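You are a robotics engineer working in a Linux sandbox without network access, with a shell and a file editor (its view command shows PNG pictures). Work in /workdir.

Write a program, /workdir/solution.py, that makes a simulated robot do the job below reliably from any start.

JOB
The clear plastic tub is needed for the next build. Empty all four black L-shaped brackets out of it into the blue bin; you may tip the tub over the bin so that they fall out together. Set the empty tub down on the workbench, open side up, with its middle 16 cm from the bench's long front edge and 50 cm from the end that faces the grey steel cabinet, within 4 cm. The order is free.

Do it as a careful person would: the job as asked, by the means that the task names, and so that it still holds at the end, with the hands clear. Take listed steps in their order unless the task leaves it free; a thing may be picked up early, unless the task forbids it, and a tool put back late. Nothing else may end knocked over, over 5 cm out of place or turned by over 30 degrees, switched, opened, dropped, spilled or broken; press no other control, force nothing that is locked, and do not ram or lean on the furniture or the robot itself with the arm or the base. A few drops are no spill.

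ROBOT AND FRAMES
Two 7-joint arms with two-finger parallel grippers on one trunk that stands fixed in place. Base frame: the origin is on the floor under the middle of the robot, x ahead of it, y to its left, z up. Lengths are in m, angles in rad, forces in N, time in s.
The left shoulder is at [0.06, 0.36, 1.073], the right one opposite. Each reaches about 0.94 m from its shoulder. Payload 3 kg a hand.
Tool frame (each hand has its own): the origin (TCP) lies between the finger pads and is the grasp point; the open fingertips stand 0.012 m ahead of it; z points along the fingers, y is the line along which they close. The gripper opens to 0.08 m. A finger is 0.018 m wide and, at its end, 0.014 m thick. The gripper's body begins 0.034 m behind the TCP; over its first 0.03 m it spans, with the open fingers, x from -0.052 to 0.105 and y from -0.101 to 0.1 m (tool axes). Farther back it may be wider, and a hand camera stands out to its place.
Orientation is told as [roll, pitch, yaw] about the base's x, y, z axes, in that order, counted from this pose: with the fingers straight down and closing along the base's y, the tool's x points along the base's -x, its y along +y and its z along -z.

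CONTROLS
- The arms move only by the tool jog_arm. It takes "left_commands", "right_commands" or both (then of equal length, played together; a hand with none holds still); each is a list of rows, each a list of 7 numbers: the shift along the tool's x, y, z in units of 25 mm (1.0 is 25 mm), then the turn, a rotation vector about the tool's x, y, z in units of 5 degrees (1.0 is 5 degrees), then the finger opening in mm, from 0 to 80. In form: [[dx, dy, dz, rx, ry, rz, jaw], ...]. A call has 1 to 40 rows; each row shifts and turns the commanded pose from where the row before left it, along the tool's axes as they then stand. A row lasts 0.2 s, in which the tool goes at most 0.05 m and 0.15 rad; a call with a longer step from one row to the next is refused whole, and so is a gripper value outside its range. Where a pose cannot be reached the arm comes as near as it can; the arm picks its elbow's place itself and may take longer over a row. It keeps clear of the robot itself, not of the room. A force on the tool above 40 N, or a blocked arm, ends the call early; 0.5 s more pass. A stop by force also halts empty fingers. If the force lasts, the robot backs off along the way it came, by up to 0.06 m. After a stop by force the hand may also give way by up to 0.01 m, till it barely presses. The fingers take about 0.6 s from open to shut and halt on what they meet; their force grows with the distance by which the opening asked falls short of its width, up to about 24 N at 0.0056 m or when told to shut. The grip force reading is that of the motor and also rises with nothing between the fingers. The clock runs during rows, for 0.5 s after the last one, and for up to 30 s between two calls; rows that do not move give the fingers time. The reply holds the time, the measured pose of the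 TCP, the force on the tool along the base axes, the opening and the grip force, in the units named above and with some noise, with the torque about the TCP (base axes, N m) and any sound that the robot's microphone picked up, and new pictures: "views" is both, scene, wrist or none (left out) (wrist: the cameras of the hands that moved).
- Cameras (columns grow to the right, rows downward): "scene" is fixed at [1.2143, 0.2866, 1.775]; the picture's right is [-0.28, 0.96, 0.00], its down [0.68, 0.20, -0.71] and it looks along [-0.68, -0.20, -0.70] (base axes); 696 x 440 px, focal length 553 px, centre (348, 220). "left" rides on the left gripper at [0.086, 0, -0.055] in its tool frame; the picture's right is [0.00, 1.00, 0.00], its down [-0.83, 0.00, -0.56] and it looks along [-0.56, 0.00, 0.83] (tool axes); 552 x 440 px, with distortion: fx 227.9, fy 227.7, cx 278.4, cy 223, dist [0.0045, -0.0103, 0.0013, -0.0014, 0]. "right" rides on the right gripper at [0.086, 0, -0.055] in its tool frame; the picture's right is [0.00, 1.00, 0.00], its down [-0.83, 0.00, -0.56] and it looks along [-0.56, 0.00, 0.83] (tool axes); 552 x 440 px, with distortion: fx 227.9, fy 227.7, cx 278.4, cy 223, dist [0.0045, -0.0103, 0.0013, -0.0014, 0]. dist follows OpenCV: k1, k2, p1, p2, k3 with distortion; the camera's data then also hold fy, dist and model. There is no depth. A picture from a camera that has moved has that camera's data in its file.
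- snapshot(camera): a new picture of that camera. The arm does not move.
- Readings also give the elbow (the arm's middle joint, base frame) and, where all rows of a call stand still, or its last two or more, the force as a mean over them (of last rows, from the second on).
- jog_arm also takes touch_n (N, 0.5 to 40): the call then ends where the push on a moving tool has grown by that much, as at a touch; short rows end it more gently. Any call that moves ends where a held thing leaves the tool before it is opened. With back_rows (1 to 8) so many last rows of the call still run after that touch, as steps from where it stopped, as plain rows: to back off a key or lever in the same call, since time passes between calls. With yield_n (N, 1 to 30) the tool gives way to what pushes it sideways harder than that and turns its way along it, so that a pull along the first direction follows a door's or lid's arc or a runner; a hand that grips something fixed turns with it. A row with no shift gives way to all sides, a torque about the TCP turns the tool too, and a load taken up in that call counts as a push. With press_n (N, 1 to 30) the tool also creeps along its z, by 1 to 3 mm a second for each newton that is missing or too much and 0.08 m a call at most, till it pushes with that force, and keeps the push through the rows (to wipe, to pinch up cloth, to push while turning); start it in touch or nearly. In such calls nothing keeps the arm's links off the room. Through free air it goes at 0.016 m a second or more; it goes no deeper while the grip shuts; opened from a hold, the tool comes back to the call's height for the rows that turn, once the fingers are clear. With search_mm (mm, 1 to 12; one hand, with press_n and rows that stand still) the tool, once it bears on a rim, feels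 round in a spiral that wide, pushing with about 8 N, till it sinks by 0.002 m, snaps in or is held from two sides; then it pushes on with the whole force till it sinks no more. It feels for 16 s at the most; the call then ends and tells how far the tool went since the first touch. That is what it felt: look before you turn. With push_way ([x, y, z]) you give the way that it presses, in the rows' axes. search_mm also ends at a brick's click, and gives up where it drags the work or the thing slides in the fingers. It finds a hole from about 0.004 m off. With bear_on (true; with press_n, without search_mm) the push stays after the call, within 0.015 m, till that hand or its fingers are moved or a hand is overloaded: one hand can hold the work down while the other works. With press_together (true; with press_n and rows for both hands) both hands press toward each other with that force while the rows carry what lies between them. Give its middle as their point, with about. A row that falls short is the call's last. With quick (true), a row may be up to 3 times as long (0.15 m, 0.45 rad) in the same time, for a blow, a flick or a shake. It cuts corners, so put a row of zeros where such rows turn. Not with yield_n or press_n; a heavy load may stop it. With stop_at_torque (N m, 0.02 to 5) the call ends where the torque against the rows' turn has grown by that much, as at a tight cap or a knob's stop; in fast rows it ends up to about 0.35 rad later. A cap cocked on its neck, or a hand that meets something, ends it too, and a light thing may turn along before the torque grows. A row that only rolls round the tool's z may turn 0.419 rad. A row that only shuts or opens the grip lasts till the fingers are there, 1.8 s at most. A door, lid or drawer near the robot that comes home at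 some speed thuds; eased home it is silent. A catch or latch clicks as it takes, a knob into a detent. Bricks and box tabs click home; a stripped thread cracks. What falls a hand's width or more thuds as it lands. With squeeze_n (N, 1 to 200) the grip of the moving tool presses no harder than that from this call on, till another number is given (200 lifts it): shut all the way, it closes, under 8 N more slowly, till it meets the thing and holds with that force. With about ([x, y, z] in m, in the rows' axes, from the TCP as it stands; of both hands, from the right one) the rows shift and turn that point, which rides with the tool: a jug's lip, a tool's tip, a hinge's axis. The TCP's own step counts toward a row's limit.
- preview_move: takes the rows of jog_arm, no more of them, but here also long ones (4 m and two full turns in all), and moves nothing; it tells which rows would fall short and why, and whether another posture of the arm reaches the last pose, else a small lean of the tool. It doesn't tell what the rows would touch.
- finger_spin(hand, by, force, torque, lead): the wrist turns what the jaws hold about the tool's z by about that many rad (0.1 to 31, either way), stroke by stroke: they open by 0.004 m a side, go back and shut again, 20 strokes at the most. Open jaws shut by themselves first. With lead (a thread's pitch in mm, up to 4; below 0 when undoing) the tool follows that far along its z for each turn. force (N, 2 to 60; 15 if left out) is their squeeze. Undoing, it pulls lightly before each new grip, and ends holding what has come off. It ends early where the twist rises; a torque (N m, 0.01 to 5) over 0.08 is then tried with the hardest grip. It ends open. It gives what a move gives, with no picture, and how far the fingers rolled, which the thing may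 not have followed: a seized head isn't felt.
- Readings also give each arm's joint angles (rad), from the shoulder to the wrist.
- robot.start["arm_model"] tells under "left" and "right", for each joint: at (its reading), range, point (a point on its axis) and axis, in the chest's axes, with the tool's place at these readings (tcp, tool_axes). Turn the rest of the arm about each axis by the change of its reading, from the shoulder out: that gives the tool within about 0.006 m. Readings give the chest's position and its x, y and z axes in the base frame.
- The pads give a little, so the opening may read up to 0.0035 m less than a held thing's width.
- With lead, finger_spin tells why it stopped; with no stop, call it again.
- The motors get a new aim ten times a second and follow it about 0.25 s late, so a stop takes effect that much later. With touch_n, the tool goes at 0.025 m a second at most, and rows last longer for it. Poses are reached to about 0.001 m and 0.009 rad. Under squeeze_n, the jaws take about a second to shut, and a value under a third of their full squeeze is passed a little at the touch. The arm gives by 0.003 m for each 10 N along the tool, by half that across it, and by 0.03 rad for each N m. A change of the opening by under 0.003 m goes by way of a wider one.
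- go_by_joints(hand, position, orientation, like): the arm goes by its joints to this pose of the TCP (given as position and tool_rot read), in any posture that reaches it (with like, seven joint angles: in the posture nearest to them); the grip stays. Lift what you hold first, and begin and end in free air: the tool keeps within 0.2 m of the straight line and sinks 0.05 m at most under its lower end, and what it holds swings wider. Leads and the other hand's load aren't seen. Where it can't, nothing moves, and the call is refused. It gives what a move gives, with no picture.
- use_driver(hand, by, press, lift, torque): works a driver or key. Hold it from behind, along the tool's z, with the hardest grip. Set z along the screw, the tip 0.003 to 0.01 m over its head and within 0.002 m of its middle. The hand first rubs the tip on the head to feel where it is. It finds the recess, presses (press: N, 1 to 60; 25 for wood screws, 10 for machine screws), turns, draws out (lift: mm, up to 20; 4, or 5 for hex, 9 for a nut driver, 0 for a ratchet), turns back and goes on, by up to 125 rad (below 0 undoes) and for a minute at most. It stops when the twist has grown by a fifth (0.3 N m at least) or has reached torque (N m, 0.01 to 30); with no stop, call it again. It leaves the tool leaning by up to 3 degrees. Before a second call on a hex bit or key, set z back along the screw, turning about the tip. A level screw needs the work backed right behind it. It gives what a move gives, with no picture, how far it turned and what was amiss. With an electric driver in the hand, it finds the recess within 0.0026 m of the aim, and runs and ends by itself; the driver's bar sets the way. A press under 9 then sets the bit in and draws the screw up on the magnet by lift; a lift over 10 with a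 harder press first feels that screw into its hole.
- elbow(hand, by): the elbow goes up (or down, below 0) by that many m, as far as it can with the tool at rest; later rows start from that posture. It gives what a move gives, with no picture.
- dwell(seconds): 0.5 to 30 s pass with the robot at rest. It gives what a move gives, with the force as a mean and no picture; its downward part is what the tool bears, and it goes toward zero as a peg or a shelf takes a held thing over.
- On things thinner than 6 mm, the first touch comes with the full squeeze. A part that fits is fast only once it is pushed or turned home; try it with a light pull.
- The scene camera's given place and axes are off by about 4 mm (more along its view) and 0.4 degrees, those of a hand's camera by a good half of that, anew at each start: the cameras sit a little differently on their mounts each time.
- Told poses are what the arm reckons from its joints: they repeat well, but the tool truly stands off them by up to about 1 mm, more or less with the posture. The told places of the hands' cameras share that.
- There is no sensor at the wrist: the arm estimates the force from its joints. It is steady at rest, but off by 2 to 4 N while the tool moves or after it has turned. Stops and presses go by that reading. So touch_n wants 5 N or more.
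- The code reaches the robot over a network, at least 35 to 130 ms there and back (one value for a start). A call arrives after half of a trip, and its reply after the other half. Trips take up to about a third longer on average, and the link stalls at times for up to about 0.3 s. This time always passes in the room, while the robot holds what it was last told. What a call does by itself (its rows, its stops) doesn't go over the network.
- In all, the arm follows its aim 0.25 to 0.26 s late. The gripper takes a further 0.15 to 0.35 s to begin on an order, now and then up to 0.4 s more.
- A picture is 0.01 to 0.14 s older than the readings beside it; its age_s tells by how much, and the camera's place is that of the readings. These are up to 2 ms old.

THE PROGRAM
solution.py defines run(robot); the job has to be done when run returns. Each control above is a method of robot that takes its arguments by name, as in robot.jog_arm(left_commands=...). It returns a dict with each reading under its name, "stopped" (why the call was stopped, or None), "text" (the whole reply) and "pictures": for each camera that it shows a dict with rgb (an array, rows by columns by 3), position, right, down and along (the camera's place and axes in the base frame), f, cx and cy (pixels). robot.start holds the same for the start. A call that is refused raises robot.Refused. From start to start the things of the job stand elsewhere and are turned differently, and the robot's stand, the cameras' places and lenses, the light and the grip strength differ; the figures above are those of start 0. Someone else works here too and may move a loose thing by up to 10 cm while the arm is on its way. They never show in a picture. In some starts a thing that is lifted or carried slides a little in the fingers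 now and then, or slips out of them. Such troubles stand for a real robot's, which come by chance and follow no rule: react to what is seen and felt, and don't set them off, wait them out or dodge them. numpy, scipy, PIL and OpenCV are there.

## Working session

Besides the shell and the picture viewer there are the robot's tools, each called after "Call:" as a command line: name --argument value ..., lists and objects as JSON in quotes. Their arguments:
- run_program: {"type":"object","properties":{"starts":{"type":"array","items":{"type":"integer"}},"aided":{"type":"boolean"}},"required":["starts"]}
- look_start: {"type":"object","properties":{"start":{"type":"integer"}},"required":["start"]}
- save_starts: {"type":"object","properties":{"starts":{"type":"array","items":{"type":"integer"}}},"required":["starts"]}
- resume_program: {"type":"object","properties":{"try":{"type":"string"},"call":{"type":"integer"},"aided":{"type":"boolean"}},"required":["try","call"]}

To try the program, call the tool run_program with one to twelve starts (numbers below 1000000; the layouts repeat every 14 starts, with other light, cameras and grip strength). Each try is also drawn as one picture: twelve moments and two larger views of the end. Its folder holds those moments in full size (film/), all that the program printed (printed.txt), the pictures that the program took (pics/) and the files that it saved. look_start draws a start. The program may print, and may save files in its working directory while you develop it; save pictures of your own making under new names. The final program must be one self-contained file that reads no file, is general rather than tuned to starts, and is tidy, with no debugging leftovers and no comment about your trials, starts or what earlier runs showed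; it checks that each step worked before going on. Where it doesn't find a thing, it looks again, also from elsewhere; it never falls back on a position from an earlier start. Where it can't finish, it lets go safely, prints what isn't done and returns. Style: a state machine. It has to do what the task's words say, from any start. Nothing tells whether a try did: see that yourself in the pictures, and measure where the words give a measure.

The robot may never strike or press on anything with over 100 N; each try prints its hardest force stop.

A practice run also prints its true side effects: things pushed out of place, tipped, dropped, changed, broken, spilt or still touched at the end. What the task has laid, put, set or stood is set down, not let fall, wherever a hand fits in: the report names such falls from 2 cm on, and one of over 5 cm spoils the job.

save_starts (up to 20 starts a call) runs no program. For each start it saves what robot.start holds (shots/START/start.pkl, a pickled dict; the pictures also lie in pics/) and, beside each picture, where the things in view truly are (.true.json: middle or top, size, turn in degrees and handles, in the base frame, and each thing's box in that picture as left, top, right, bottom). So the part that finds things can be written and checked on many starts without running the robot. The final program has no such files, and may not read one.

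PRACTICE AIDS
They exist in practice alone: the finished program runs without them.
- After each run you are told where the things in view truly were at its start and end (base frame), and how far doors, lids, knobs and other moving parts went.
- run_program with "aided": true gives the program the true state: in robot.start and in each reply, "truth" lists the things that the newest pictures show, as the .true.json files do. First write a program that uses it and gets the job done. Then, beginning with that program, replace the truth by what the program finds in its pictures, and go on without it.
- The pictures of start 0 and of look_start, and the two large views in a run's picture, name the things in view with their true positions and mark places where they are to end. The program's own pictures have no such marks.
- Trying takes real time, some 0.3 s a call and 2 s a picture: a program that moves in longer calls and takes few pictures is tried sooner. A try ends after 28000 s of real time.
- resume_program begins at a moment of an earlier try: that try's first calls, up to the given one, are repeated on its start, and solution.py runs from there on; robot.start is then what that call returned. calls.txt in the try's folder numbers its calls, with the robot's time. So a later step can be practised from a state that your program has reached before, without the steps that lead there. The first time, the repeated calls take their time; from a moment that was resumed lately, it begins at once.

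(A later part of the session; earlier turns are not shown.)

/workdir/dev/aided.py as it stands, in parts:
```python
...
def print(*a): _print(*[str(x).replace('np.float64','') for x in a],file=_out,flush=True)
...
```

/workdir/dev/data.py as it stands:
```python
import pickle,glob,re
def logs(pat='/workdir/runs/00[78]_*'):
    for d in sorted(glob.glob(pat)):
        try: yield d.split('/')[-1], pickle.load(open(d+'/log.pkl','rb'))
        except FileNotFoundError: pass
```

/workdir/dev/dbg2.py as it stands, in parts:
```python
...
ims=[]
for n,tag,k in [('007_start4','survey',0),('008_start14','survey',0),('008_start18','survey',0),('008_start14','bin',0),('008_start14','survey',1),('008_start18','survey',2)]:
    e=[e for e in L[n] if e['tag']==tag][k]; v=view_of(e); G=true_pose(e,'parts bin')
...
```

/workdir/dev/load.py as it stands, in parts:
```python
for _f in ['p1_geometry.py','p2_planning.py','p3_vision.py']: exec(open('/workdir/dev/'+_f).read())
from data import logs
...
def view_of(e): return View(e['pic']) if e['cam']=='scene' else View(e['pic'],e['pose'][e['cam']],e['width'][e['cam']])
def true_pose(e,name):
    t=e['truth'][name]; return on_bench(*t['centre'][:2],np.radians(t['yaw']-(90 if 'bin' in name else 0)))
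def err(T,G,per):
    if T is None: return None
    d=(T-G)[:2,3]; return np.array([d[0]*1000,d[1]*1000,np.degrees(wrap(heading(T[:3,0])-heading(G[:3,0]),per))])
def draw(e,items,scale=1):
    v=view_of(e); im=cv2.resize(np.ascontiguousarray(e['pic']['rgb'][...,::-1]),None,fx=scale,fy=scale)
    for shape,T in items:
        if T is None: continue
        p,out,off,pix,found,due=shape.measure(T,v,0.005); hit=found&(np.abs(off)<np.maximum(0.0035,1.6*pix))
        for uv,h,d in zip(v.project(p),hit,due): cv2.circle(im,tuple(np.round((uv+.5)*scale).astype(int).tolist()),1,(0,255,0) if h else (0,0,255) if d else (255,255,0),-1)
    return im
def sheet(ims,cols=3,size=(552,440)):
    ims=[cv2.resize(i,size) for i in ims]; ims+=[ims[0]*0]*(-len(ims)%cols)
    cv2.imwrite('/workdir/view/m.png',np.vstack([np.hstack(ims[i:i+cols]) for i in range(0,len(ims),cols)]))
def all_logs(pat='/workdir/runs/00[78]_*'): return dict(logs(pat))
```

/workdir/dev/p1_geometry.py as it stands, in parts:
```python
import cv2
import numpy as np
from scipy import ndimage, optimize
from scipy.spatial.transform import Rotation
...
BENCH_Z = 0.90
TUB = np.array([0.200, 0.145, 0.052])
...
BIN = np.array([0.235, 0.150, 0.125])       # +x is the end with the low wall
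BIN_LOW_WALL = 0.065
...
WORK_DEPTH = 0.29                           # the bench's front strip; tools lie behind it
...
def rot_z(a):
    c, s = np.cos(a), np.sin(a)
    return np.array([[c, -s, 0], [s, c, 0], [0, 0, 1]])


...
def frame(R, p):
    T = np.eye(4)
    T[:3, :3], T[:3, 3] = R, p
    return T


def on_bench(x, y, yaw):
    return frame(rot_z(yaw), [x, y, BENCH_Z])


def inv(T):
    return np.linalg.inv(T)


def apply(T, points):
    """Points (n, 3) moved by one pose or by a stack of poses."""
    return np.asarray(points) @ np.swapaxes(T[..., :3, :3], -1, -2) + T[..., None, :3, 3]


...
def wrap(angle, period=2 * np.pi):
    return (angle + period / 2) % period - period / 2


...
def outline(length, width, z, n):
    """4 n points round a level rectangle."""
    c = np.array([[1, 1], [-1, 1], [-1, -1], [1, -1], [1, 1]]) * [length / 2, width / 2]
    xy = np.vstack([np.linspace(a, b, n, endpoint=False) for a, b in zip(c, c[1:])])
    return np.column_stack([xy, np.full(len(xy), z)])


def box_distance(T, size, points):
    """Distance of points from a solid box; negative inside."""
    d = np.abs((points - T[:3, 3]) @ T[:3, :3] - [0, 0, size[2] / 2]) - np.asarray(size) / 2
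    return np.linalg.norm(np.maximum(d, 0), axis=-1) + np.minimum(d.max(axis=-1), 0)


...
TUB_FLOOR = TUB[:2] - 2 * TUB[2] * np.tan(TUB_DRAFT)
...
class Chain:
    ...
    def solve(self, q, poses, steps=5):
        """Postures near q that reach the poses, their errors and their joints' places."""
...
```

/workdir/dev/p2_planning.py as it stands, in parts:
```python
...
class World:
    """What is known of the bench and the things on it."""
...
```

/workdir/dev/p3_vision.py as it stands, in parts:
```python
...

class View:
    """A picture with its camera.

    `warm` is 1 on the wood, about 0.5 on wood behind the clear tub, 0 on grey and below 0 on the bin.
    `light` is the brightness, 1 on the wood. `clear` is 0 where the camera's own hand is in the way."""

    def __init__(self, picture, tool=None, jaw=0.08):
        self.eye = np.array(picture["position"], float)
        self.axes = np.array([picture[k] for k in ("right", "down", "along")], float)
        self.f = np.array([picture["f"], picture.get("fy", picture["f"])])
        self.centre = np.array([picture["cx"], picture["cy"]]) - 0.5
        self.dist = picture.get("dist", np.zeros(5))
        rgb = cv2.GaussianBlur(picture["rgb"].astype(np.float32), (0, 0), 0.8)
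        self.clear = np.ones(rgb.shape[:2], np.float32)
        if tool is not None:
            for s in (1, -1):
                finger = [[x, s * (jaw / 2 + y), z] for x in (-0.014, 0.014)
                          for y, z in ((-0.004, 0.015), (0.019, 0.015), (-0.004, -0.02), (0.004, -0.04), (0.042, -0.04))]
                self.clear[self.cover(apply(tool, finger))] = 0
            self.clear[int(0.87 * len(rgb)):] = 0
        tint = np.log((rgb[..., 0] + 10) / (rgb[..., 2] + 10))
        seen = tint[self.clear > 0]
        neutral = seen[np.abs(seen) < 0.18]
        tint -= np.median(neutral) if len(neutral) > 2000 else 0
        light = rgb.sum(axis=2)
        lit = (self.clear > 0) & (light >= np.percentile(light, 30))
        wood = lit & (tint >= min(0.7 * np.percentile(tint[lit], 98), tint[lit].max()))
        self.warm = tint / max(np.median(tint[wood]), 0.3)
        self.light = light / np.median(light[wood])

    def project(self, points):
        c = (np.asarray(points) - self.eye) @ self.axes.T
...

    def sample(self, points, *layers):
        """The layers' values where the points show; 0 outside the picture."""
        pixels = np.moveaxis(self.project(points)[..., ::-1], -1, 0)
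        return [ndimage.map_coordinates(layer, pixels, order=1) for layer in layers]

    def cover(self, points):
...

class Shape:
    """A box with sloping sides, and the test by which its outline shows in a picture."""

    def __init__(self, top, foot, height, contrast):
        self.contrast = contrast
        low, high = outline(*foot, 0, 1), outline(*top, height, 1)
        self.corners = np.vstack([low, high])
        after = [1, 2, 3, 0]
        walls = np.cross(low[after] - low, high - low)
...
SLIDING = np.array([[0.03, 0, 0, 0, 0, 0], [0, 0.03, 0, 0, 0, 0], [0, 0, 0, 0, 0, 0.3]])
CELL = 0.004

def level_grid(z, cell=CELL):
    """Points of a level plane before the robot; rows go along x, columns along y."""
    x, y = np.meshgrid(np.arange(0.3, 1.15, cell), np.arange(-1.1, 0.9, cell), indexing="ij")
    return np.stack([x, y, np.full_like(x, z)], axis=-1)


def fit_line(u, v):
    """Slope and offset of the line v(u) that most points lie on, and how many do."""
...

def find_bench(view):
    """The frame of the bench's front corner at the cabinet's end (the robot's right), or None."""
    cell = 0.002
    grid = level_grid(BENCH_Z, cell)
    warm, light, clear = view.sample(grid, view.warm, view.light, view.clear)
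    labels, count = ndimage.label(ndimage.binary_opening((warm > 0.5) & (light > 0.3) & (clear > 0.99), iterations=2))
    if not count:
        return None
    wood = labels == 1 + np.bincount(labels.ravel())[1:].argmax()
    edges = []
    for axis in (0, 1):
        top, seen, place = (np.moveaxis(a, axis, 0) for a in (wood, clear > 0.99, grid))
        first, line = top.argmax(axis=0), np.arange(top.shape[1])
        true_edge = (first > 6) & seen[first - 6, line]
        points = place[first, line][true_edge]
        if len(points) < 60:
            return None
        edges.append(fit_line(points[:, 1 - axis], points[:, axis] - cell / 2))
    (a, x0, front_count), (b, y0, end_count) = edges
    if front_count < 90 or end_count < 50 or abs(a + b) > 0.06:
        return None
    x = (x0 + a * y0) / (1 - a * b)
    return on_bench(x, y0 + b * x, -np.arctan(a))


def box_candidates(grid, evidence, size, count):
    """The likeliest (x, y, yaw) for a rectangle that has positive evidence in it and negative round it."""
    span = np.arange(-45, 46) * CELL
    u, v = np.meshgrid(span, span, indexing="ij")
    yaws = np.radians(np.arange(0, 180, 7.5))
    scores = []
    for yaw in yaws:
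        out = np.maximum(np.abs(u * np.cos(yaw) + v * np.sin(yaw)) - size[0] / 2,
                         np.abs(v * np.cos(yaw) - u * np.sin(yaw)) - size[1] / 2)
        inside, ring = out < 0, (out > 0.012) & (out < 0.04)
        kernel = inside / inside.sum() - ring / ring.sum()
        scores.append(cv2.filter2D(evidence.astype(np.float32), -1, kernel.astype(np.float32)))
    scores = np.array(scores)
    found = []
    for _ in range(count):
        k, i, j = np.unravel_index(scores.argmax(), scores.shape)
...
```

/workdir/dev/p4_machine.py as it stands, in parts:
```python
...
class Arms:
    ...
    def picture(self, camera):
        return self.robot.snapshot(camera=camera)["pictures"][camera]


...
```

View /workdir/view/m.png

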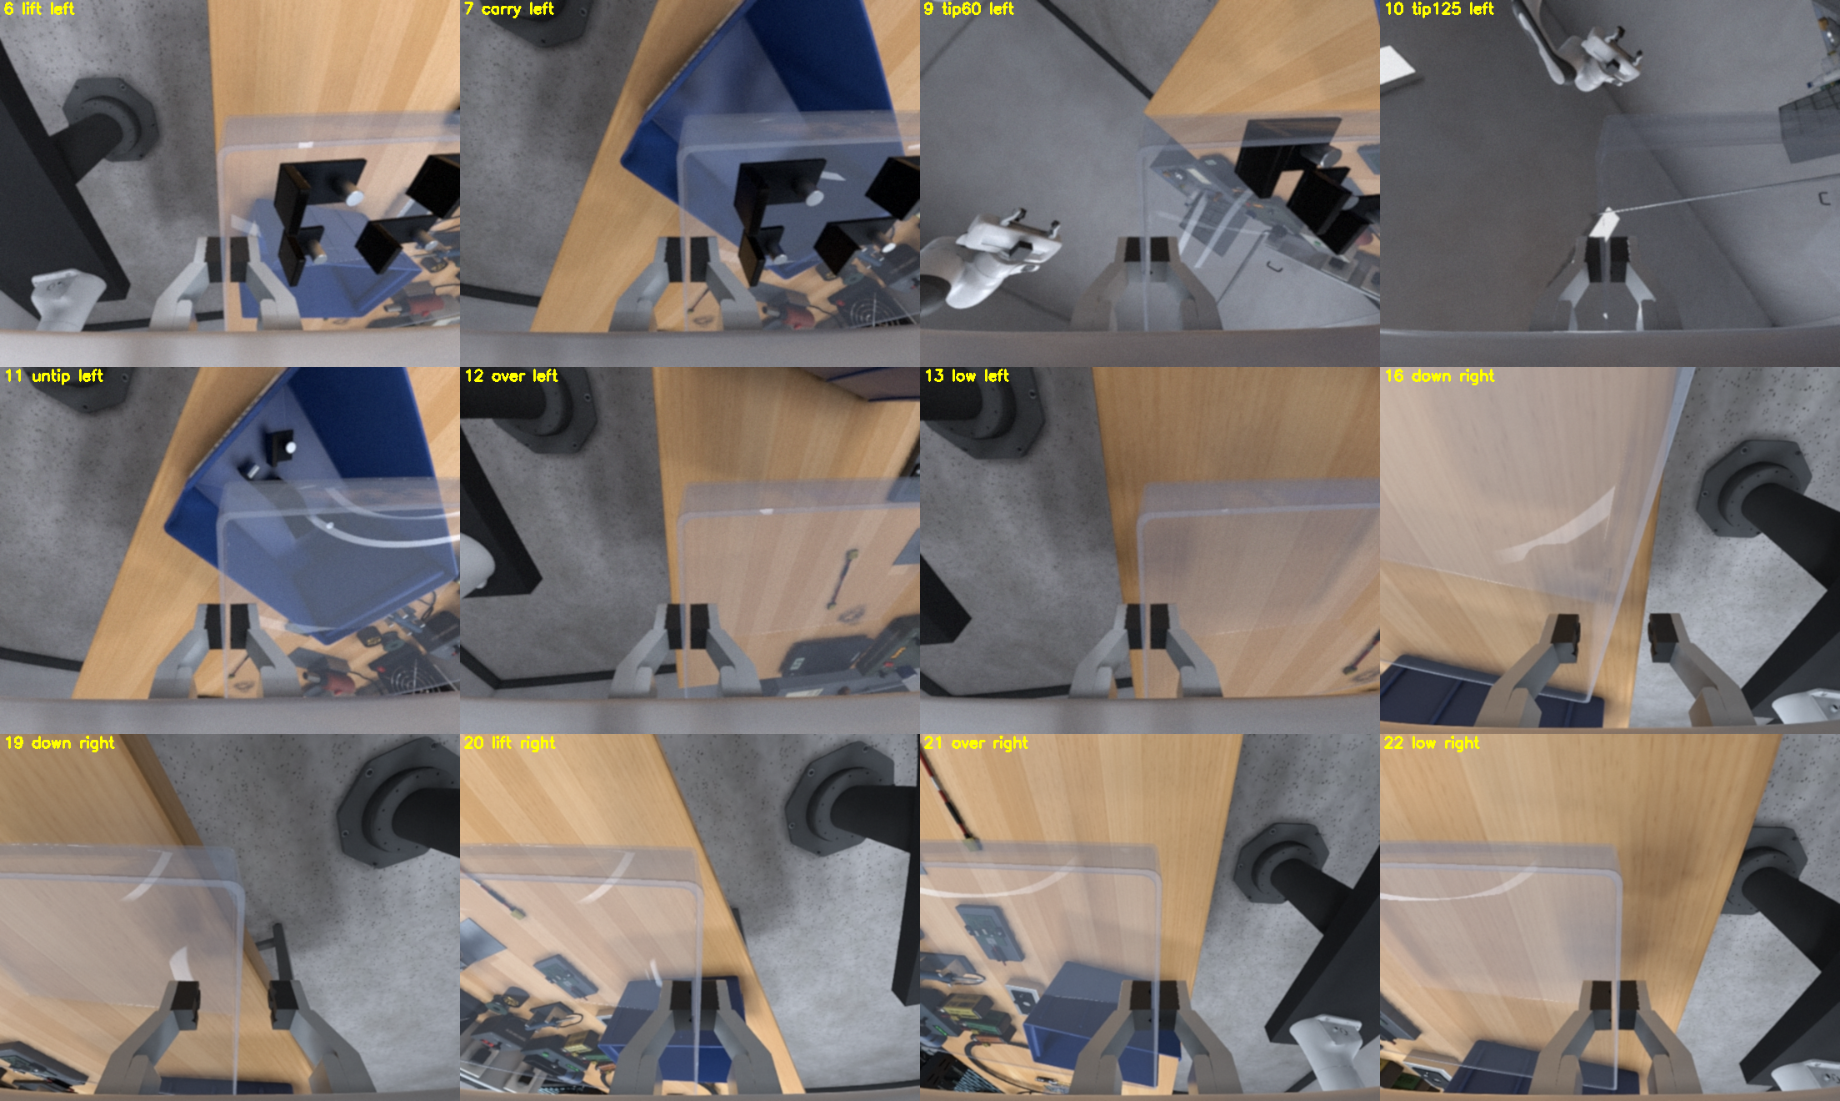

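```bash
cd /workdir/dev; python3 - <<'E'
s=open('p3_vision.py').read()
a=s.index('class Shape:'); b=s.index('CELL = 0.004')
new='''Fit = namedtuple("Fit", "pose support share")


class Shape:
    """An open box with sloping sides, and the test by which its outline shows in a picture."""

    def __init__(self, top, foot, height, front_height, contrast):
        self.contrast = contrast
        low, high, front = outline(*foot, 0, 1), outline(*top, height, 1), outline(*top, front_height, 1)
        after = [1, 2, 3, 0]
        walls = np.cross(low[after] - low, high - low)
        walls /= np.linalg.norm(walls, axis=1)[:, None]
        up = np.array([0, 0, 1.0])
        edges = [edge for i, j, rim in zip(range(4), after, (high, high, high, front))
                 for edge in ((rim[i], rim[j], walls[i], up, 22), (low[i], low[j], walls[i], -up, 22),
                              (low[j], high[j], walls[i], walls[j], 4))]
        rows = [(a + s * (b - a), (b - a) / np.linalg.norm(b - a), n1, n2)
                for a, b, n1, n2, count in edges for s in np.linspace(0.08, 0.92, count)]
        self.points, self.along, self.face1, self.face2 = map(np.array, zip(*rows))

    def silhouette(self, T, view):
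        """Points on the outline as the view sees it, and the way outward from each."""
        ray = self.points - apply(inv(T), [view.eye])
        on = ((ray * self.face1).sum(axis=1) < 0) != ((ray * self.face2).sum(axis=1) < 0)
        out = np.cross(ray[on], self.along[on])
        out *= (np.sign((out * (self.face1 + self.face2)[on]).sum(axis=1)) / np.linalg.norm(out, axis=1))[:, None]
        return apply(T, self.points[on]), out @ T[:3, :3].T

    def measure(self, T, view, reach):
        """For each outline point: its place, the way outward, the offset (m) of the edge found,
        the size of a pixel, whether an edge was found and how surely one should show there."""
        points, out = self.silhouette(T, view)
        ray = points - view.eye
        pixel = np.maximum(ray @ view.axes[2], 0.01) / view.f[0]
        span = np.linspace(-1, 1, 41)
        offsets = span * np.maximum(reach, 3 * pixel)[:, None]
        gap = np.maximum(2 * pixel, reach / 20)[:, None]
        inner, outer = (view.sample(points[:, None] + (offsets + s * gap)[..., None] * out[:, None]) for s in (-1, 1))
        strength, due = self.contrast(inner, outer, -ray[:, 2:] / np.linalg.norm(ray, axis=1)[:, None])
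        due = due * (inner.clear & outer.clear)
        strength = np.where(due > 0, strength, 0) * (1 - 0.3 * span ** 2)
        near = np.abs(offsets - np.take_along_axis(offsets, strength.argmax(axis=1)[:, None], 1)) <= gap
        weight = near * np.maximum(strength - 0.6 * strength.max(axis=1, keepdims=True), 0) + 1e-9
        offset = (weight * offsets).sum(axis=1) / weight.sum(axis=1)
        return points, out, offset, pixel, strength.max(axis=1) > 0, due[:, 30]

    def measure_all(self, T, views, reach):
        return map(np.concatenate, zip(*(self.measure(T, view, reach) for view in views)))

    def fit(self, start, views, reaches):
        """Slides and turns the box on the bench till its outline suits the views.

        `support` counts the outline points that show their edge, in the direction that has the
        fewest; `share` is the part of the outline due that was found."""
        T, motion = start, np.zeros(3)
        prior = np.diag(1 / np.array([0.03, 0.03, 0.3]) ** 2)
        for reach in reaches:
            points, out, offset, pixel, found, _ = self.measure_all(T, views, reach)
            J = np.column_stack([out[:, :2], np.cross(points - T[:3, 3], out)[:, 2]])
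            noise = np.hypot(pixel, 0.001)
            step = np.zeros(3)
            for spread in (reach, reach / 2, reach / 4, reach / 4):
                misfit = (offset - J @ step) / np.maximum(spread, 1.5 * noise)
                weight = found / ((1 + misfit ** 2) * 3 * noise) ** 2
                step = np.linalg.solve(J.T @ (J * weight[:, None]) + prior, J.T @ (weight * offset) - prior @ motion)
            motion += step
            T = frame(rot_z(motion[2]) @ start[:3, :3], start[:3, 3] + [*motion[:2], 0])
        _, out, offset, pixel, found, due = self.measure_all(T, views, 0.005)
        hit = found & (np.abs(offset) < np.maximum(0.0035, 1.6 * pixel))
        across = out[hit, :2] / (np.linalg.norm(out[hit, :2], axis=1)[:, None] + 1e-9)
        return Fit(T, np.linalg.eigvalsh(across.T @ across)[0], hit.sum() / max(hit.sum() + due[~hit].sum(), 1))


def clear_on_wood(inner, outer, steepness):
    """The tub pales the wood behind it; seen at a slant, it does so only faintly."""
    step = outer.warm - inner.warm
    edge = (step > 0.1) & (outer.warm > 0.62) & (inner.warm > 0.08) & (inner.light > 0.5)
    due = (outer.warm > 0.25) & (outer.light > 0.4) & (inner.warm > -0.2)
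    return edge * np.sqrt(np.abs(step)), due * np.clip((steepness - 0.55) / 0.3, 0.15, 1)


def blue_on_anything(inner, outer, steepness):
    """The bin is colder than all round it, though its foot mirrors the wood."""
    step = np.clip(outer.warm, -1, 1) - np.clip(inner.warm, -1, 1)
    edge = (step > 0.3) & (outer.warm > -0.35) & ((inner.warm < -0.15) | (inner.warm < 0.6) & (inner.light < 0.7))
    return edge * np.sqrt(np.abs(step)), np.ones(step.shape)


TUB_SHAPE = Shape(TUB[:2], TUB_FLOOR, TUB[2], TUB[2], clear_on_wood)
BIN_SHAPE = Shape(BIN[:2], BIN[:2] - 0.008, BIN[2], BIN_LOW_WALL, blue_on_anything)
FROM_AFAR = (0.04, 0.03, 0.02, 0.012, 0.006, 0.003)
FROM_NEAR = (0.012, 0.008, 0.005, 0.003)
'''
s=s[:a]+new+s[b:]
s=s.replace('''    def sample(self, points, *layers):
        """The layers' values where the points show; 0 outside the picture."""
        pixels = np.moveaxis(self.project(points)[..., ::-1], -1, 0)
        return [ndimage.map_coordinates(layer, pixels, order=1) for layer in layers]
''','''    def sample(self, points):
        pixels = np.moveaxis(self.project(points)[..., ::-1], -1, 0)
        warm, light, blue, clear = (ndimage.map_coordinates(layer, pixels, order=1)
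                                    for layer in (self.warm, self.light, self.blue, self.clear))
        return Sample(warm, light, blue, clear > 0.99)
''')
s=s.replace('''class View:''','''Sample = namedtuple("Sample", "warm light blue clear")


class View:''')
s=s.replace('''        self.light = light / np.median(light[wood])
''','''        self.light = light / np.median(light[wood])
        self.blue = rgb[..., 2]
''')
a=s.index('def find_bench')
s=s[:a]+'''def find_bench(view):
    """The frame of the bench's front corner at the cabinet's end (the robot's right), or None."""
    cell = 0.002
    grid = level_grid(BENCH_Z, cell)
    seen = view.sample(grid)
    labels, count = ndimage.label(ndimage.binary_opening((seen.warm > 0.5) & (seen.light > 0.3) & seen.clear, iterations=2))
    if not count:
        return None
    wood = labels == 1 + np.bincount(labels.ravel())[1:].argmax()
    edges = []
    for axis in (0, 1):
        top, clear, place = (np.moveaxis(a, axis, 0) for a in (wood, seen.clear, grid))
        first, line = top.argmax(axis=0), np.arange(top.shape[1])
        points = place[first, line][(first > 6) & clear[first - 6, line]]
        if len(points) < 60:
            return None
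        edges.append(fit_line(points[:, 1 - axis], points[:, axis] - cell / 2))
    (a, x0, front_count), (b, y0, end_count) = edges
    if front_count < 90 or end_count < 50 or abs(a + b) > 0.06:
        return None
    x = (x0 + a * y0) / (1 - a * b)
    return on_bench(x, y0 + b * x, -np.arctan(a))


def box_candidates(views, size, judge, count):
    """The likeliest poses for a box that the judge sees within its outline and not round it."""
    grid = level_grid(BENCH_Z + size[2] / 2)
    samples = [view.sample(grid) for view in views]
    evidence = sum(s.clear * judge(s) for s in samples) / np.maximum(sum(s.clear for s in samples), 1)
    span = np.arange(-45, 46) * CELL
    u, v = np.meshgrid(span, span, indexing="ij")
    yaws = np.radians(np.arange(0, 180, 7.5))
    scores = []
    for yaw in yaws:
        out = np.maximum(np.abs(u * np.cos(yaw) + v * np.sin(yaw)) - size[0] / 2,
                         np.abs(v * np.cos(yaw) - u * np.sin(yaw)) - size[1] / 2)
        inside, ring = out < 0, (out > 0.012) & (out < 0.04)
        kernel = inside / inside.sum() - ring / ring.sum()
        scores.append(cv2.filter2D(evidence.astype(np.float32), -1, kernel.astype(np.float32)))
    scores = np.array(scores)
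    for _ in range(count):
        k, i, j = np.unravel_index(scores.argmax(), scores.shape)
        yield on_bench(*grid[i, j, :2], yaws[k])
        similar = np.abs(wrap(yaws - yaws[k], np.pi)) < 0.4
        scores[similar, max(i - 8, 0):i + 9, max(j - 8, 0):j + 9] = -np.inf


def find_bin(views):
    """The bin's pose, or None."""
    guesses = box_candidates(views, BIN, lambda s: np.where((s.warm < -0.5) & (s.light > 0.12), 1, -1), 5)
    fits = [BIN_SHAPE.fit(T @ frame(rot_z(turn), np.zeros(3)), views, FROM_AFAR) for T in guesses for turn in (0, np.pi)]
    best = max(fits, key=lambda fit: fit.share * (fit.support >= 10))
    return best.pose if best.support >= 10 and best.share > 0.6 else None


def find_tub(views):
    """The pose of the tub as it stands on the bench, or None."""
    guesses = box_candidates(views, TUB, lambda s: (s.light > 0.45) * (s.warm > 0.2) * np.clip((0.8 - s.warm) * 8, -1, 1), 8)
    fits = [TUB_SHAPE.fit(T, views, FROM_AFAR[1:]) for T in guesses]
    best = max(fits, key=lambda fit: fit.share * min(fit.support, 30))
    return best.pose if best.support >= 15 and best.share > 0.75 else None
'''
open('p3_vision.py','w').write(s)
s=open('p1_geometry.py').read()
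s=s.replace('import cv2\n','from collections import namedtuple\n\nimport cv2\n').replace('ndimage, optimize','ndimage')
open('p1_geometry.py','w').write(s)
E
cat > ev1.py <<'E'
exec(open('load.py').read())
np.set_printoptions(linewidth=200,suppress=True,precision=2)
res={}; bad=[]; q={}
def rec(key,name,x,e,items):
    res.setdefault(key,[]).append(x)
    if x is None or np.abs(x[:2]).max()>7 or abs(x[2])>2.5: print('BAD',key,name,None if x is None else np.round(x,1)); bad.append(draw(e,items))
t0=time.time(); rng=np.random.default_rng(1)
for name,log in logs(sys.argv[1] if len(sys.argv)>1 else '/workdir/runs/00[78]_*'):
    sv=[e for e in log if e['tag']=='survey']; V=[view_of(e) for e in sv]
    G=true_pose(sv[-1],'parts bin')
    for k,vv in (('bin1',V[:1]),('bin2',V[:2])):
        T=find_bin(vv); rec(k,name,err(T,G,2*np.pi),sv[0],[(BIN_SHAPE,G if T is None else T)]); q.setdefault(k,[]).append(BIN_SHAPE.fit(G,vv,FROM_NEAR)[1:])
    G=true_pose(sv[-1],'clear parts tub')
    T=find_tub(V[:1]); rec('tub',name,err(T,G,np.pi),sv[0],[(TUB_SHAPE,T)]); q.setdefault('tub',[]).append(TUB_SHAPE.fit(G,V[:1],FROM_NEAR)[1:])
    s=log[0]['truth']['workbench front strip']['top'] if 'workbench front strip' in log[0]['truth'] else sv[-1]['truth']['workbench front strip']['top']
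    rec('bench',name,err(find_bench(view_of(log[0])),on_bench(s[0]-.14,s[1]-.84,0),np.pi),log[0],[])
    for e in log:
        if e['tag'] in('hover','set'):
            G=true_pose(e,'clear parts tub'); v=view_of(e)
            T=find_tub([v]); rec(e['tag'],name,err(T,G,np.pi),e,[(TUB_SHAPE,T if T is not None else G)])
            f=TUB_SHAPE.fit(G@frame(rot_z(rng.normal()*.03),[*rng.normal(size=2)*.005,0]),[v],FROM_NEAR); rec('track',name,err(f.pose,G,np.pi),e,[(TUB_SHAPE,f.pose)]); q.setdefault('track',[]).append(f[1:])
for k,v in res.items():
    a=np.array([x for x in v if x is not None]); print(k,len(v),len(a),'mean',np.round(a.mean(0),1),'sd',np.round(a.std(0),1),'max',np.round(np.abs(a).max(0),1))
for k,v in q.items(): print(k,np.percentile(v,[0,10,50],axis=0).T.round(2).tolist())
print(time.time()-t0)
if bad: sheet(bad[:9])
E
python3 ev1.py
```

```text
BAD hover 007_start5 None
BAD set 007_start5 None
BAD bench 007_start9 [-7.1  3.2 -0. ]
BAD bin1 008_start12 [ -1.    0.1 179.9]
BAD set 008_start14 None
BAD bench 008_start15 [-8.8  1.2 -0.2]
BAD hover 008_start17 None
BAD hover 008_start19 [-7.7 -1.5  0.4]
BAD track 008_start19 [-7.6 -1.5  0.4]
BAD hover 008_start19 [-1.   1.1  2.9]
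BAD bench 008_start21 [-9.1 -2.3 -0. ]
bin1 20 20 mean [ 0.9 -0.8  8.7] sd [ 2.8  2.3 39.3] max [  6.6   4.6 179.9]
bin2 20 20 mean [ 0.8  0.2 -0.2] sd [2.1 1.9 0.5] max [4.3 3.8 1. ]
tub 20 20 mean [ 2.3  0.4 -0.1] sd [2.4 2.1 0.5] max [6.5 6.2 0.8]
bench 20 20 mean [-3.5 -0.4  0.1] sd [2.5 2.2 0.2] max [9.1 3.8 0.3]
hover 41 39 mean [-0.2  0.2  0. ] sd [2.5 1.9 0.6] max [7.7 4.6 2.9]
track 79 79 mean [-0.2  0.1  0. ] sd [2.3 1.9 0.3] max [7.6 4.6 0.9]
set 38 36 mean [-0.3  0.1  0.1] sd [2.  1.8 0.4] max [4.9 4.1 1.3]
bin1 [[24.67, 26.52, 42.75], [0.75, 0.84, 0.97]]
bin2 [[69.18, 74.93, 86.08], [0.81, 0.89, 0.96]]
tub [[31.89, 39.72, 44.31], [0.93, 0.94, 0.99]]
track [[21.0, 22.0, 40.0], [0.65, 0.79, 1.0]]
43.02642321586609
```

```bash
cd /workdir/dev; cat > ev2.py <<'E'
exec(open('load.py').read())
np.set_printoptions(linewidth=220,suppress=True,precision=1)
rng=np.random.default_rng(1)
def rim_profile(view,tub,tool):
    # near wall rim in tub frame
    loc=inv(tub)@tool; out=np.round(loc[:3,0]); inward=-np.round(loc[:3,3]*[1,1,0]/np.linalg.norm(loc[:2,3]))
    half=abs(out@TUB)/2; far=abs(inward@TUB)/2
    P=out*(half-0.0013)+np.linspace(-far+0.012,-far+0.05,25)[:,None]*inward+[0,0,TUB[2]]
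    P=apply(tub,P); o=tub[:3,:3]@out
    dz=np.arange(-0.012,0.03,0.0005)
    Q=P+dz[:,None,None]*tool[:3,2]
    c,a,b=(view.sample(Q+s*o).blue for s in (0,-0.0024,0.0024))
    return dz,np.median(np.log((c+20)/(np.maximum(a,b)+20)),axis=1),half
for name,log in logs():
    s=name[4:]+' '; G=None
    for i,e in enumerate(log):
        if e['tag']=='hover': Hv=TUB_SHAPE.fit(true_pose(e,'clear parts tub'),[view_of(e)],FROM_NEAR).pose
        if e['tag']=='down':
            side=e['cam']; G=true_pose(e,'clear parts tub'); v=view_of(e)
            f=TUB_SHAPE.fit(Hv,[v],(0.006,0.004,0.003)); pinch=inv(G)@e['pose'][side]
            wrong=[TUB_SHAPE.fit(Hv@frame(rot_z(rng.normal()*.15),[.05*np.cos(a),.05*np.sin(a),0]),[v],(0.006,0.004,0.003)).share for a in np.arange(8)*np.pi/4]
            s+=f"\n  down {err(f.pose,Hv,np.pi)} {f.support:.0f} {f.share:.2f} wrong {max(wrong):.2f} |"
        if e['tag'] in('lift','carry','tip60','tip125','untip','over','low') and e['cam']==side:
            dz,r,half=rim_profile(view_of(e),e['pose'][side]@inv(pinch),e['pose'][side])
            if half<0.09: s+=f" {dz[r.argmax()]*1000:.1f}({r.max()*100:.0f}/{r[np.abs(dz-dz[r.argmax()])>.004].max()*100:.0f})"
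    print(s)
E
python3 ev2.py
```

```text
start1 
  down [ 0.9 -1.6 -0.4] 14 1.00 wrong 1.00 | -3.0(10/0) -1.0(15/3) 8.5(1/0) 10.5(2/-0) -1.0(13/2) -4.0(8/-0) -3.5(11/1)
  down [-1.2  0.9  0.3] 9 1.00 wrong 1.00 | 18.5(8/1) 17.5(8/3) 16.0(12/4)
start2 
  down [ 1.5 -0.4  0.2] 14 1.00 wrong 1.00 | 8.0(12/2) 5.5(16/5) 8.5(2/-3) 18.0(2/1) 7.5(16/0) 8.5(11/2) 6.5(11/1)
start4 
  down [-1.3 -0.7 -0.2] 14 1.00 wrong 0.92 | 11.5(14/2) 5.0(15/1) 5.0(6/2) 13.5(4/1) 6.5(15/5) 8.0(13/1) 9.5(15/1)
  down [0.2 1.2 0.2] 14 1.00 wrong 0.83 | 8.5(9/1) 8.5(9/1) 7.5(12/2)
start5 
  down [-3.1 -2.3 -0. ] 14 1.00 wrong 1.00 | 0.0(11/0) -0.5(15/0) -1.0(26/2) 8.0(5/2) 0.5(15/0) 1.0(12/-0) 1.5(15/1)
  down [0.3 1.9 0.2] 14 1.00 wrong 1.00 | 5.5(11/1) 5.5(9/2) 5.0(13/2)
start6 
  down [-1.6 -1.8 -0.1] 14 1.00 wrong 1.00 | 10.5(11/2) 14.0(12/3) 20.0(5/3) -1.5(2/0) 13.5(12/6) 10.0(11/0) 9.5(13/0)
start7 
  down [-1.9 -0.  -0.2] 10 1.00 wrong 0.90 | -2.0(10/-0) -1.0(11/0) 0.5(18/1) 10.0(4/1) 1.0(10/6) -0.5(9/0) -1.0(10/1)
  down [-0.   1.1  0.4] -0 1.00 wrong 0.94 | 4.0(8/2) 4.0(7/5) 3.5(10/2)
start8 
  down [ 0.8 -1.8 -0.2] 14 1.00 wrong 0.87 | 7.5(13/1) 4.5(13/7) 27.5(11/10) 12.5(3/0) 4.5(13/8) 8.0(11/3) 6.5(14/1)
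  down [ 0.2 -2.1 -0.4] 14 1.00 wrong 0.84 | 11.5(9/3) 4.0(11/-1) 4.0(13/-0)
start9 
  down [ 1.9 -7.5  0.2] 0 1.00 wrong 1.00 |
  down [0. 0. 0.] 0 0.00 wrong 1.00 |
  down [ 0.6 -3.1 -0.4] 14 1.00 wrong 0.82 | -4.0(11/0) -3.0(9/0) -4.0(13/1)
  down [1.  1.2 0.2] 9 1.00 wrong 0.69 | 4.5(7/4) 5.0(8/2) 5.0(10/2)
start10 
  down [ 1.3 -1.  -0.1] 12 1.00 wrong 1.00 | 7.5(14/0) 6.5(14/5) 5.0(10/4) 11.5(1/0) 8.0(14/4) 9.5(13/2) 10.0(16/3)
  down [ 1.8 -1.6 -0.5] 13 1.00 wrong 0.89 | -0.5(11/-1) -2.0(10/3) -0.5(12/3)
start11 
  down [-0.3 -1.4 -0.2] 14 1.00 wrong 1.00 | 12.0(9/3) 10.5(7/2) 8.5(15/7) 17.0(4/1) 15.0(10/4) 9.5(11/2) 11.0(17/2)
  down [-1.3 -0.4  0. ] 11 1.00 wrong 1.00 | 5.0(10/-0) 3.0(8/2) 2.0(10/2)
start12 
  down [ 1.1 -1.9 -0.2] 14 1.00 wrong 1.00 | 7.0(12/-0) 4.5(10/1) 4.5(28/1) 12.0(4/1) 6.0(9/7) 5.0(11/1) 5.5(14/2)
  down [-0.7  1.6  0.4] 14 1.00 wrong 1.00 | -5.0(8/1) -5.0(7/3) -6.0(10/3)
start13 
  down [-0.3 -2.7  0.1] 8 1.00 wrong 1.00 | 7.0(13/0) 7.0(16/0) 8.5(2/1) 12.0(3/2) 6.0(15/-1) 7.0(12/1) 8.0(15/1)
  down [-0.5  0.6  0.4] 10 1.00 wrong 0.70 | 1.5(7/1) 2.5(8/2) 2.5(13/2)
start14 
  down [ 0.4 -0.5 -0.1] 0 1.00 wrong 1.00 |
  down [ 0.1 -0.   0. ] 0 1.00 wrong 1.00 |
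start15 
  down [ 2.5 -1.5 -0.2] 14 1.00 wrong 0.98 | -2.0(11/-0) -4.0(14/2) -0.5(4/0) 5.0(5/-2) -4.0(15/2) -4.0(9/-0) -2.0(12/0)
  down [-1.3  0.9  0.4] 10 1.00 wrong 0.74 | 3.0(8/1) 1.5(7/2) 1.5(12/2)
start16 
  down [1.2 0.4 0.3] 14 1.00 wrong 1.00 | -1.5(11/1) -2.5(17/-1) -2.0(11/-1) 4.0(1/0) -2.0(17/0) -0.5(8/1) -2.0(9/1)
start17 
  down [-2.   0.5 -0.6] 14 1.00 wrong 1.00 | 3.0(14/-2) 1.5(16/1) 6.0(3/1) 11.0(2/0) 1.5(16/-0) 2.0(14/1) 3.0(15/1)
  down [ 0.2 -0.   0.1] 0 1.00 wrong 1.00 |
start18 
  down [-2.   0.4 -0.5] 14 1.00 wrong 1.00 | 8.0(14/-0) 5.5(15/1) 4.5(8/0) 11.5(3/2) 5.5(13/4) 6.0(13/0) 9.0(14/-0)
  down [1.1 1.5 0.2] 14 1.00 wrong 0.88 | -2.0(10/2) -2.0(7/2) -2.0(12/2)
start19 
  down [ 0.  -2.  -0.2] 0 1.00 wrong 1.00 | -3.0(8/0) -3.0(10/-1) -0.5(27/2) 8.5(4/0) 0.0(6/0) -2.0(9/-0) -3.5(11/0)
  down [  8.1  -9.4 -10.7] 0 0.92 wrong 1.00 |
  down [1.1 2.4 0.2] -0 0.77 wrong 1.00 | -2.0(6/1) -8.5(7/7) 5.5(9/1)
start20 
  down [-0.6 -1.7 -0.2] 14 1.00 wrong 0.93 | 10.5(11/3) 7.5(12/9) 8.5(11/0) 13.0(4/1) 13.5(12/11) 11.0(12/2) 14.5(12/8)
  down [0.2 1.3 0.2] 14 1.00 wrong 0.99 | -0.5(8/2) -1.0(7/2) -0.5(11/3)
start21 
  down [-1.7  0.  -0.3] 10 1.00 wrong 0.91 | -2.0(12/1) 0.0(15/1) -0.5(15/2) 5.0(5/1) -1.5(13/1) -0.5(10/1) -0.5(13/2)
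  down [-0.   1.1  0.3] 0 1.00 wrong 1.00 | 15.0(9/3) 13.5(9/2) 12.5(11/3)
```

```bash
cd /workdir/dev; cat > dbg5.py <<'E'
exec(open('load.py').read())
L=all_logs(); ims=[]
for n in ['007_start4','008_start19','008_start20','007_start8']:
    log=L[n]; c=0
    for e in log:
        if e['tag'] in('lift','carry','tip60','untip','over','low') and e['cam']==('right' if n=='008_start19' else 'left') and not(e['tag']=='carry' and e['cam']=='right'):
            im=np.ascontiguousarray(e['pic']['rgb'][100:250,150:410,::-1]); cv2.putText(im,f"{n[4:]} {e['tag']}",(4,12),0,.45,(0,255,255),1); ims.append(im); c+=1
    ims+=[ims[0]*0]*(6-c)
sheet(ims,6,(312,180))
E
python3 dbg5.py
```

```text
(no output)
```

View /workdir/view/m.png

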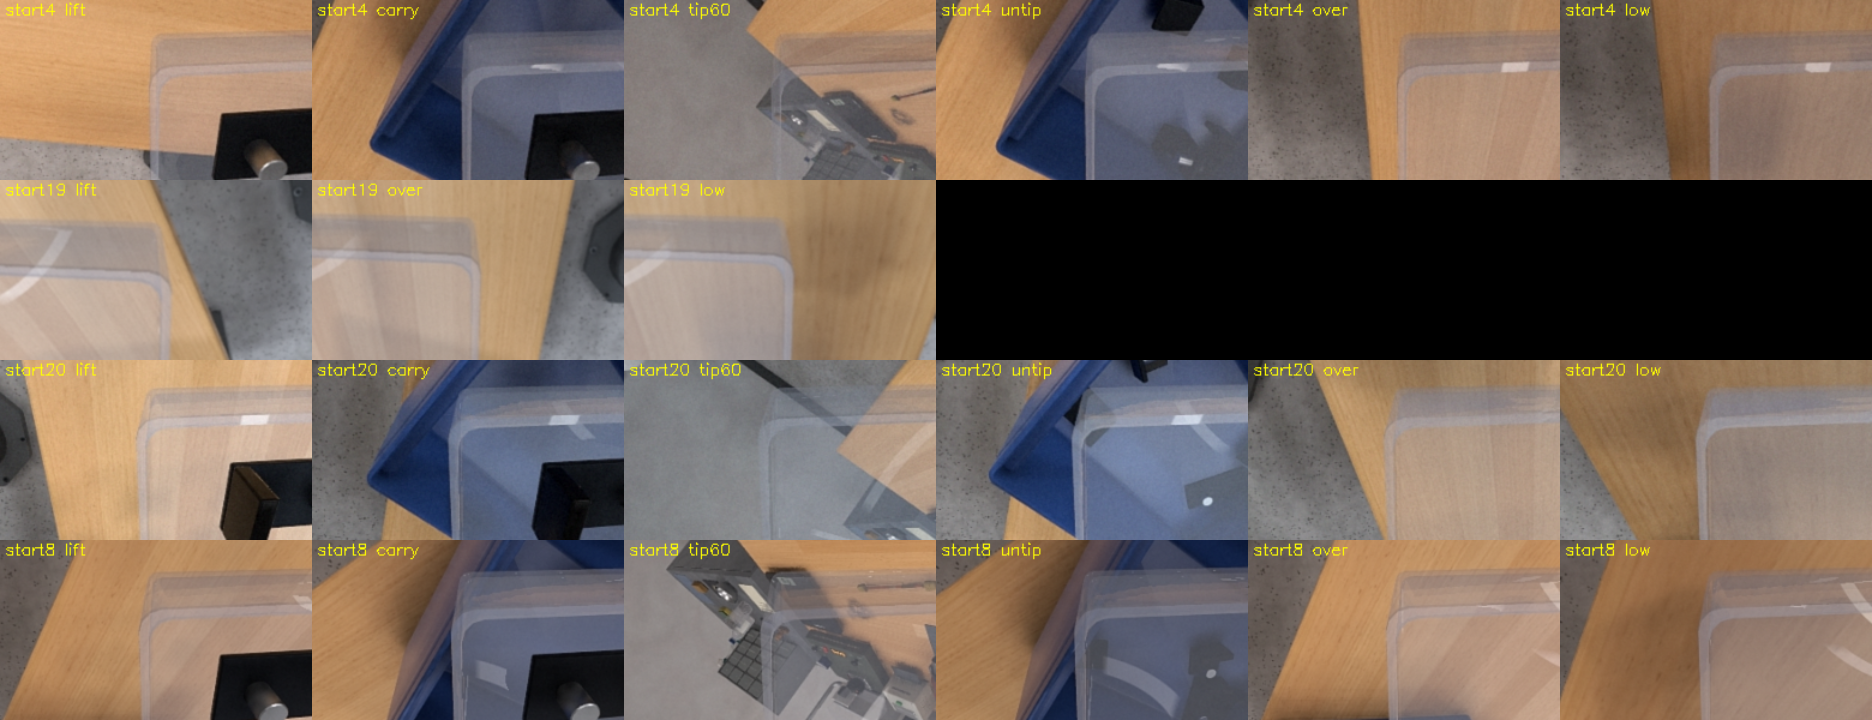

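```bash
cd /workdir/dev; cat >> p3_vision.py <<'E'


def stands_at(view, tub, world):
    """Whether a close view suits a tub at this pose: no bare wood within its outline, no tub outside."""
    depth = level_grid(BENCH_Z)[::2, ::2].reshape(-1, 3)
E
python3 - <<'E'
s=open('/workdir/dev/p3_vision.py').read()
a=s.index('def stands_at')
s=s[:a]+'''def misfit_of_tub(view, tub, world):
    """The part of the bench round a tub at this pose that looks wrong: bare behind it or paled beside it."""
    span = np.arange(-0.16, 0.16, 0.003)
    spots = np.stack(np.meshgrid(span + view.eye[0], span + view.eye[1], [BENCH_Z]), axis=-1).reshape(-1, 3)
    ray = spots - view.eye
    steep = -ray[:, 2] / np.linalg.norm(ray, axis=1) > 0.6
    spots = spots[steep & (world.depth(spots) > 0.006) & (world.depth(spots) < WORK_DEPTH)]
    seen = view.sample(spots)
    gap = box_distance(tub, TUB, spots[:, None] + np.linspace(0, 1, 30)[:, None] * (view.eye - spots)[:, None])
    slack = box_distance(tub, TUB + [-0.02, -0.02, 0], spots[:, None] + np.linspace(0, 1, 30)[:, None] * (view.eye - spots)[:, None])
    bare = (slack.min(axis=1) < 0) & (seen.warm > 0.85)
    paled = (gap.min(axis=1) > 0.005) & (seen.warm > 0.2) & (seen.warm < 0.68)
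    return ((bare | paled) & (seen.light > 0.5) & seen.clear).sum() / max(seen.clear.sum(), 1)


def rim_depth(view, tool, pinch):
    """How far along the fingers the rim below the hand's camera lies off its place in this hold, or None."""
    out = np.round(pinch[:3, 0])
    inward = np.round(np.cross(out, [0, 0, 1]))
    inward *= -np.sign(inward @ pinch[:3, 3])
    rim = (out * (TUB / 2 - 0.0013) + [0, 0, TUB[2]]
           + inward * (np.linspace(0.01, 0.04, 30)[:, None] - TUB / 2))
    depths = np.arange(-0.014, 0.04, 0.0005)
    across = np.array([-0.0016, -0.0012, -0.0005, 0, 0.0005, 0.0012, 0.0016])
    points = (apply(tool @ inv(pinch), rim) + depths[:, None, None, None] * tool[:3, 2]
              + across[:, None, None] * tool[:3, 0])
    blue = np.log(view.sample(points).blue + 20)
    steps = np.median([blue[:, 2:5].mean(axis=1) - blue[:, side].mean(axis=1) for side in (slice(2), slice(5, 7))], axis=2)
    ridge = steps.min(axis=0) + 0.5 * steps.mean(axis=0)
    best = ridge.argmax()
    rival = ridge[np.abs(depths - depths[best]) > 0.006].max()
    return depths[best], ridge[best], rival
'''
open('/workdir/dev/p3_vision.py','w').write(s)
E
cat > ev2.py <<'E'
exec(open('load.py').read())
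np.set_printoptions(linewidth=220,suppress=True,precision=1)
rng=np.random.default_rng(1)
for name,log in logs():
    s=name[4:]+' '; G=None; w=World(); st=log[3]['truth']['workbench front strip']['top']; w.bench=on_bench(st[0]-.14,st[1]-.84,0)
    for i,e in enumerate(log):
        if e['tag']=='hover': Hv=TUB_SHAPE.fit(true_pose(e,'clear parts tub'),[view_of(e)],FROM_NEAR).pose
        if e['tag']=='down':
            side=e['cam']; G=true_pose(e,'clear parts tub'); v=view_of(e)
            pinch=inv(G)@e['pose'][side]
            wrong=[misfit_of_tub(v,Hv@frame(rot_z(rng.normal()*.1),[.03*np.cos(a),.03*np.sin(a),0]),w) for a in np.arange(8)*np.pi/4]
            s+=f"\n  down {misfit_of_tub(v,Hv,w)*100:.1f} wrong {np.round(np.sort(wrong)[:4]*100).astype(int)} |"
        if e['tag'] in('lift','carry','tip60','tip125','untip','over','low') and e['cam']==side and abs(pinch[0,3])>0.08:
            d,a,b=rim_depth(view_of(e),e['pose'][side],pinch)
            s+=f" {d*1000:.1f}({a*100:.0f}/{b*100:.0f})"
    print(s)
E
python3 ev2.py
```

```text
start1 
  down 0.0 wrong [ 7  7  9 10] | -8.5(23/3) -7.0(22/21) -10.5(34/5) 11.0(4/2) -1.5(20/2) -5.0(11/1) -4.0(15/1)
  down 0.0 wrong [1 1 2 5] | 19.0(10/1) 16.5(12/1) 15.5(15/2)
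start2 
  down 0.1 wrong [2 2 3 8] | -6.5(24/14) -6.5(15/14) 8.0(11/3) 16.0(6/2) 7.0(23/5) -14.0(17/15) 6.0(15/1)
start4 
  down 0.0 wrong [7 7 8 8] | -4.5(29/16) -8.0(28/17) 4.5(8/4) 14.0(4/3) 5.0(24/8) 6.5(17/0) 8.5(21/0)
  down 0.0 wrong [ 9 12 12 14] | 8.0(13/1) 8.0(13/5) 6.5(16/3)
start5 
  down 0.0 wrong [ 0  7  9 10] | -8.5(30/15) -8.5(25/20) -1.5(11/3) -4.5(4/3) 0.5(12/3) 0.0(16/1) 0.5(21/2)
  down 0.0 wrong [ 8 13 13 13] | 5.0(15/1) 4.5(13/1) 4.5(17/1)
start6 
  down 0.0 wrong [ 5  6  7 11] | -5.0(27/15) -3.5(25/14) 19.5(3/1) -2.5(7/3) 12.0(15/0) 10.0(14/0) 8.5(15/0)
start7 
  down 0.0 wrong [6 6 6 7] | -8.0(23/12) -8.0(17/17) 0.0(19/3) 10.5(3/2) 1.0(12/12) -0.5(12/1) -1.0(14/1)
  down 1.1 wrong [1 3 5 6] | 3.0(11/2) 3.0(10/3) 2.5(13/8)
start8 
  down 0.0 wrong [ 5  9  9 12] | -6.5(31/18) -7.0(29/20) 3.5(12/9) 11.5(3/3) 6.0(21/14) 6.5(17/2) 7.0(22/8)
  down 0.0 wrong [11 11 11 12] | 9.5(13/10) 2.5(12/0) 3.5(18/1)
start9 
  down 0.1 wrong [0 3 9 9] |
  down 29.5 wrong [12 16 24 24] |
  down 0.0 wrong [ 6  8  9 10] | -5.0(14/1) -4.0(13/1) -4.5(17/2)
  down 0.0 wrong [ 9 10 14 16] | 3.5(10/2) 4.0(10/2) 4.5(14/5)
start10 
  down 0.0 wrong [2 6 7 8] | -4.5(29/16) -3.5(25/18) 5.0(13/5) 25.0(3/3) 8.5(18/0) 8.5(17/6) 9.0(22/10)
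  down 0.0 wrong [ 6  8  9 12] | -1.0(15/3) -2.5(11/1) -1.0(18/1)
start11 
  down 0.0 wrong [6 7 8 8] | -5.5(32/14) -6.0(29/12) 10.0(19/6) 18.5(4/2) -12.0(15/12) 9.0(12/0) 11.0(23/0)
  down 0.0 wrong [0 1 1 2] | 5.0(13/0) 2.0(11/4) 1.5(13/8)
start12 
  down 0.0 wrong [ 5  8  8 10] | -4.0(29/17) -4.5(24/19) 5.0(45/2) 13.0(3/3) -13.5(25/20) 5.0(15/1) 5.5(19/2)
  down 0.0 wrong [ 8 10 12 14] | -6.0(10/1) -6.0(10/2) -6.5(13/3)
start13 
  down 0.0 wrong [ 0  3  7 10] | -6.5(30/17) -6.5(23/20) 9.5(3/2) -3.5(5/2) 6.0(22/0) 6.0(18/2) 7.0(21/3)
  down 0.0 wrong [ 7  8  8 10] | 1.0(10/1) 1.5(12/1) 2.0(16/1)
start14 
  down 0.0 wrong [ 0  6  9 10] |
  down 0.0 wrong [ 1  8 13 16] |
start15 
  down 0.0 wrong [ 6  7  8 12] | -9.0(31/16) -10.0(28/22) -13.0(16/5) 5.5(6/2) -3.0(21/2) -4.5(14/2) -2.5(19/8)
  down 0.0 wrong [10 10 12 12] | 2.5(9/1) -12.5(13/9) 0.5(15/5)
start16 
  down 0.0 wrong [1 2 3 5] | -8.5(29/14) -9.0(27/21) -1.5(11/7) 18.5(3/2) -1.5(22/4) -14.0(13/10) -2.5(13/2)
start17 
  down 0.0 wrong [2 4 4 7] | -4.5(29/15) -5.5(27/23) 11.5(3/1) -2.5(5/2) 2.0(24/3) 2.0(17/1) 2.0(22/2)
  down 0.0 wrong [ 0 10 12 13] |
start18 
  down 0.0 wrong [3 5 6 8] | -5.0(29/17) -6.0(25/19) 4.5(11/3) 12.0(3/3) 6.5(20/1) 5.5(17/0) 8.5(18/0)
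  down 0.0 wrong [ 8  9 10 14] | -3.0(12/9) -12.0(11/10) -3.0(14/2)
start19 
  down 0.0 wrong [0 7 8 9] | -8.5(23/6) -2.5(17/13) 0.0(53/4) 9.0(3/3) -1.0(19/6) -2.5(11/0) -4.0(14/1)
  down 7.9 wrong [0 2 3 9] |
  down 0.0 wrong [ 1  7 12 15] | -2.5(8/1) 5.5(10/3) 5.0(12/3)
start20 
  down 0.0 wrong [7 8 8 9] | -5.5(29/15) -6.0(24/18) 7.5(11/1) 15.5(4/2) 11.0(16/1) 10.0(15/0) 13.0(17/0)
  down 0.0 wrong [3 5 5 9] | -1.5(12/3) -2.0(10/4) -1.0(15/2)
start21 
  down 0.0 wrong [4 6 7 8] | -8.0(26/12) -7.0(24/17) -1.5(19/3) 5.5(4/3) -0.5(22/17) -1.0(14/1) -0.5(17/2)
  down 0.0 wrong [0 2 5 8] | 14.0(12/0) 12.0(12/8) 11.5(14/7)
```

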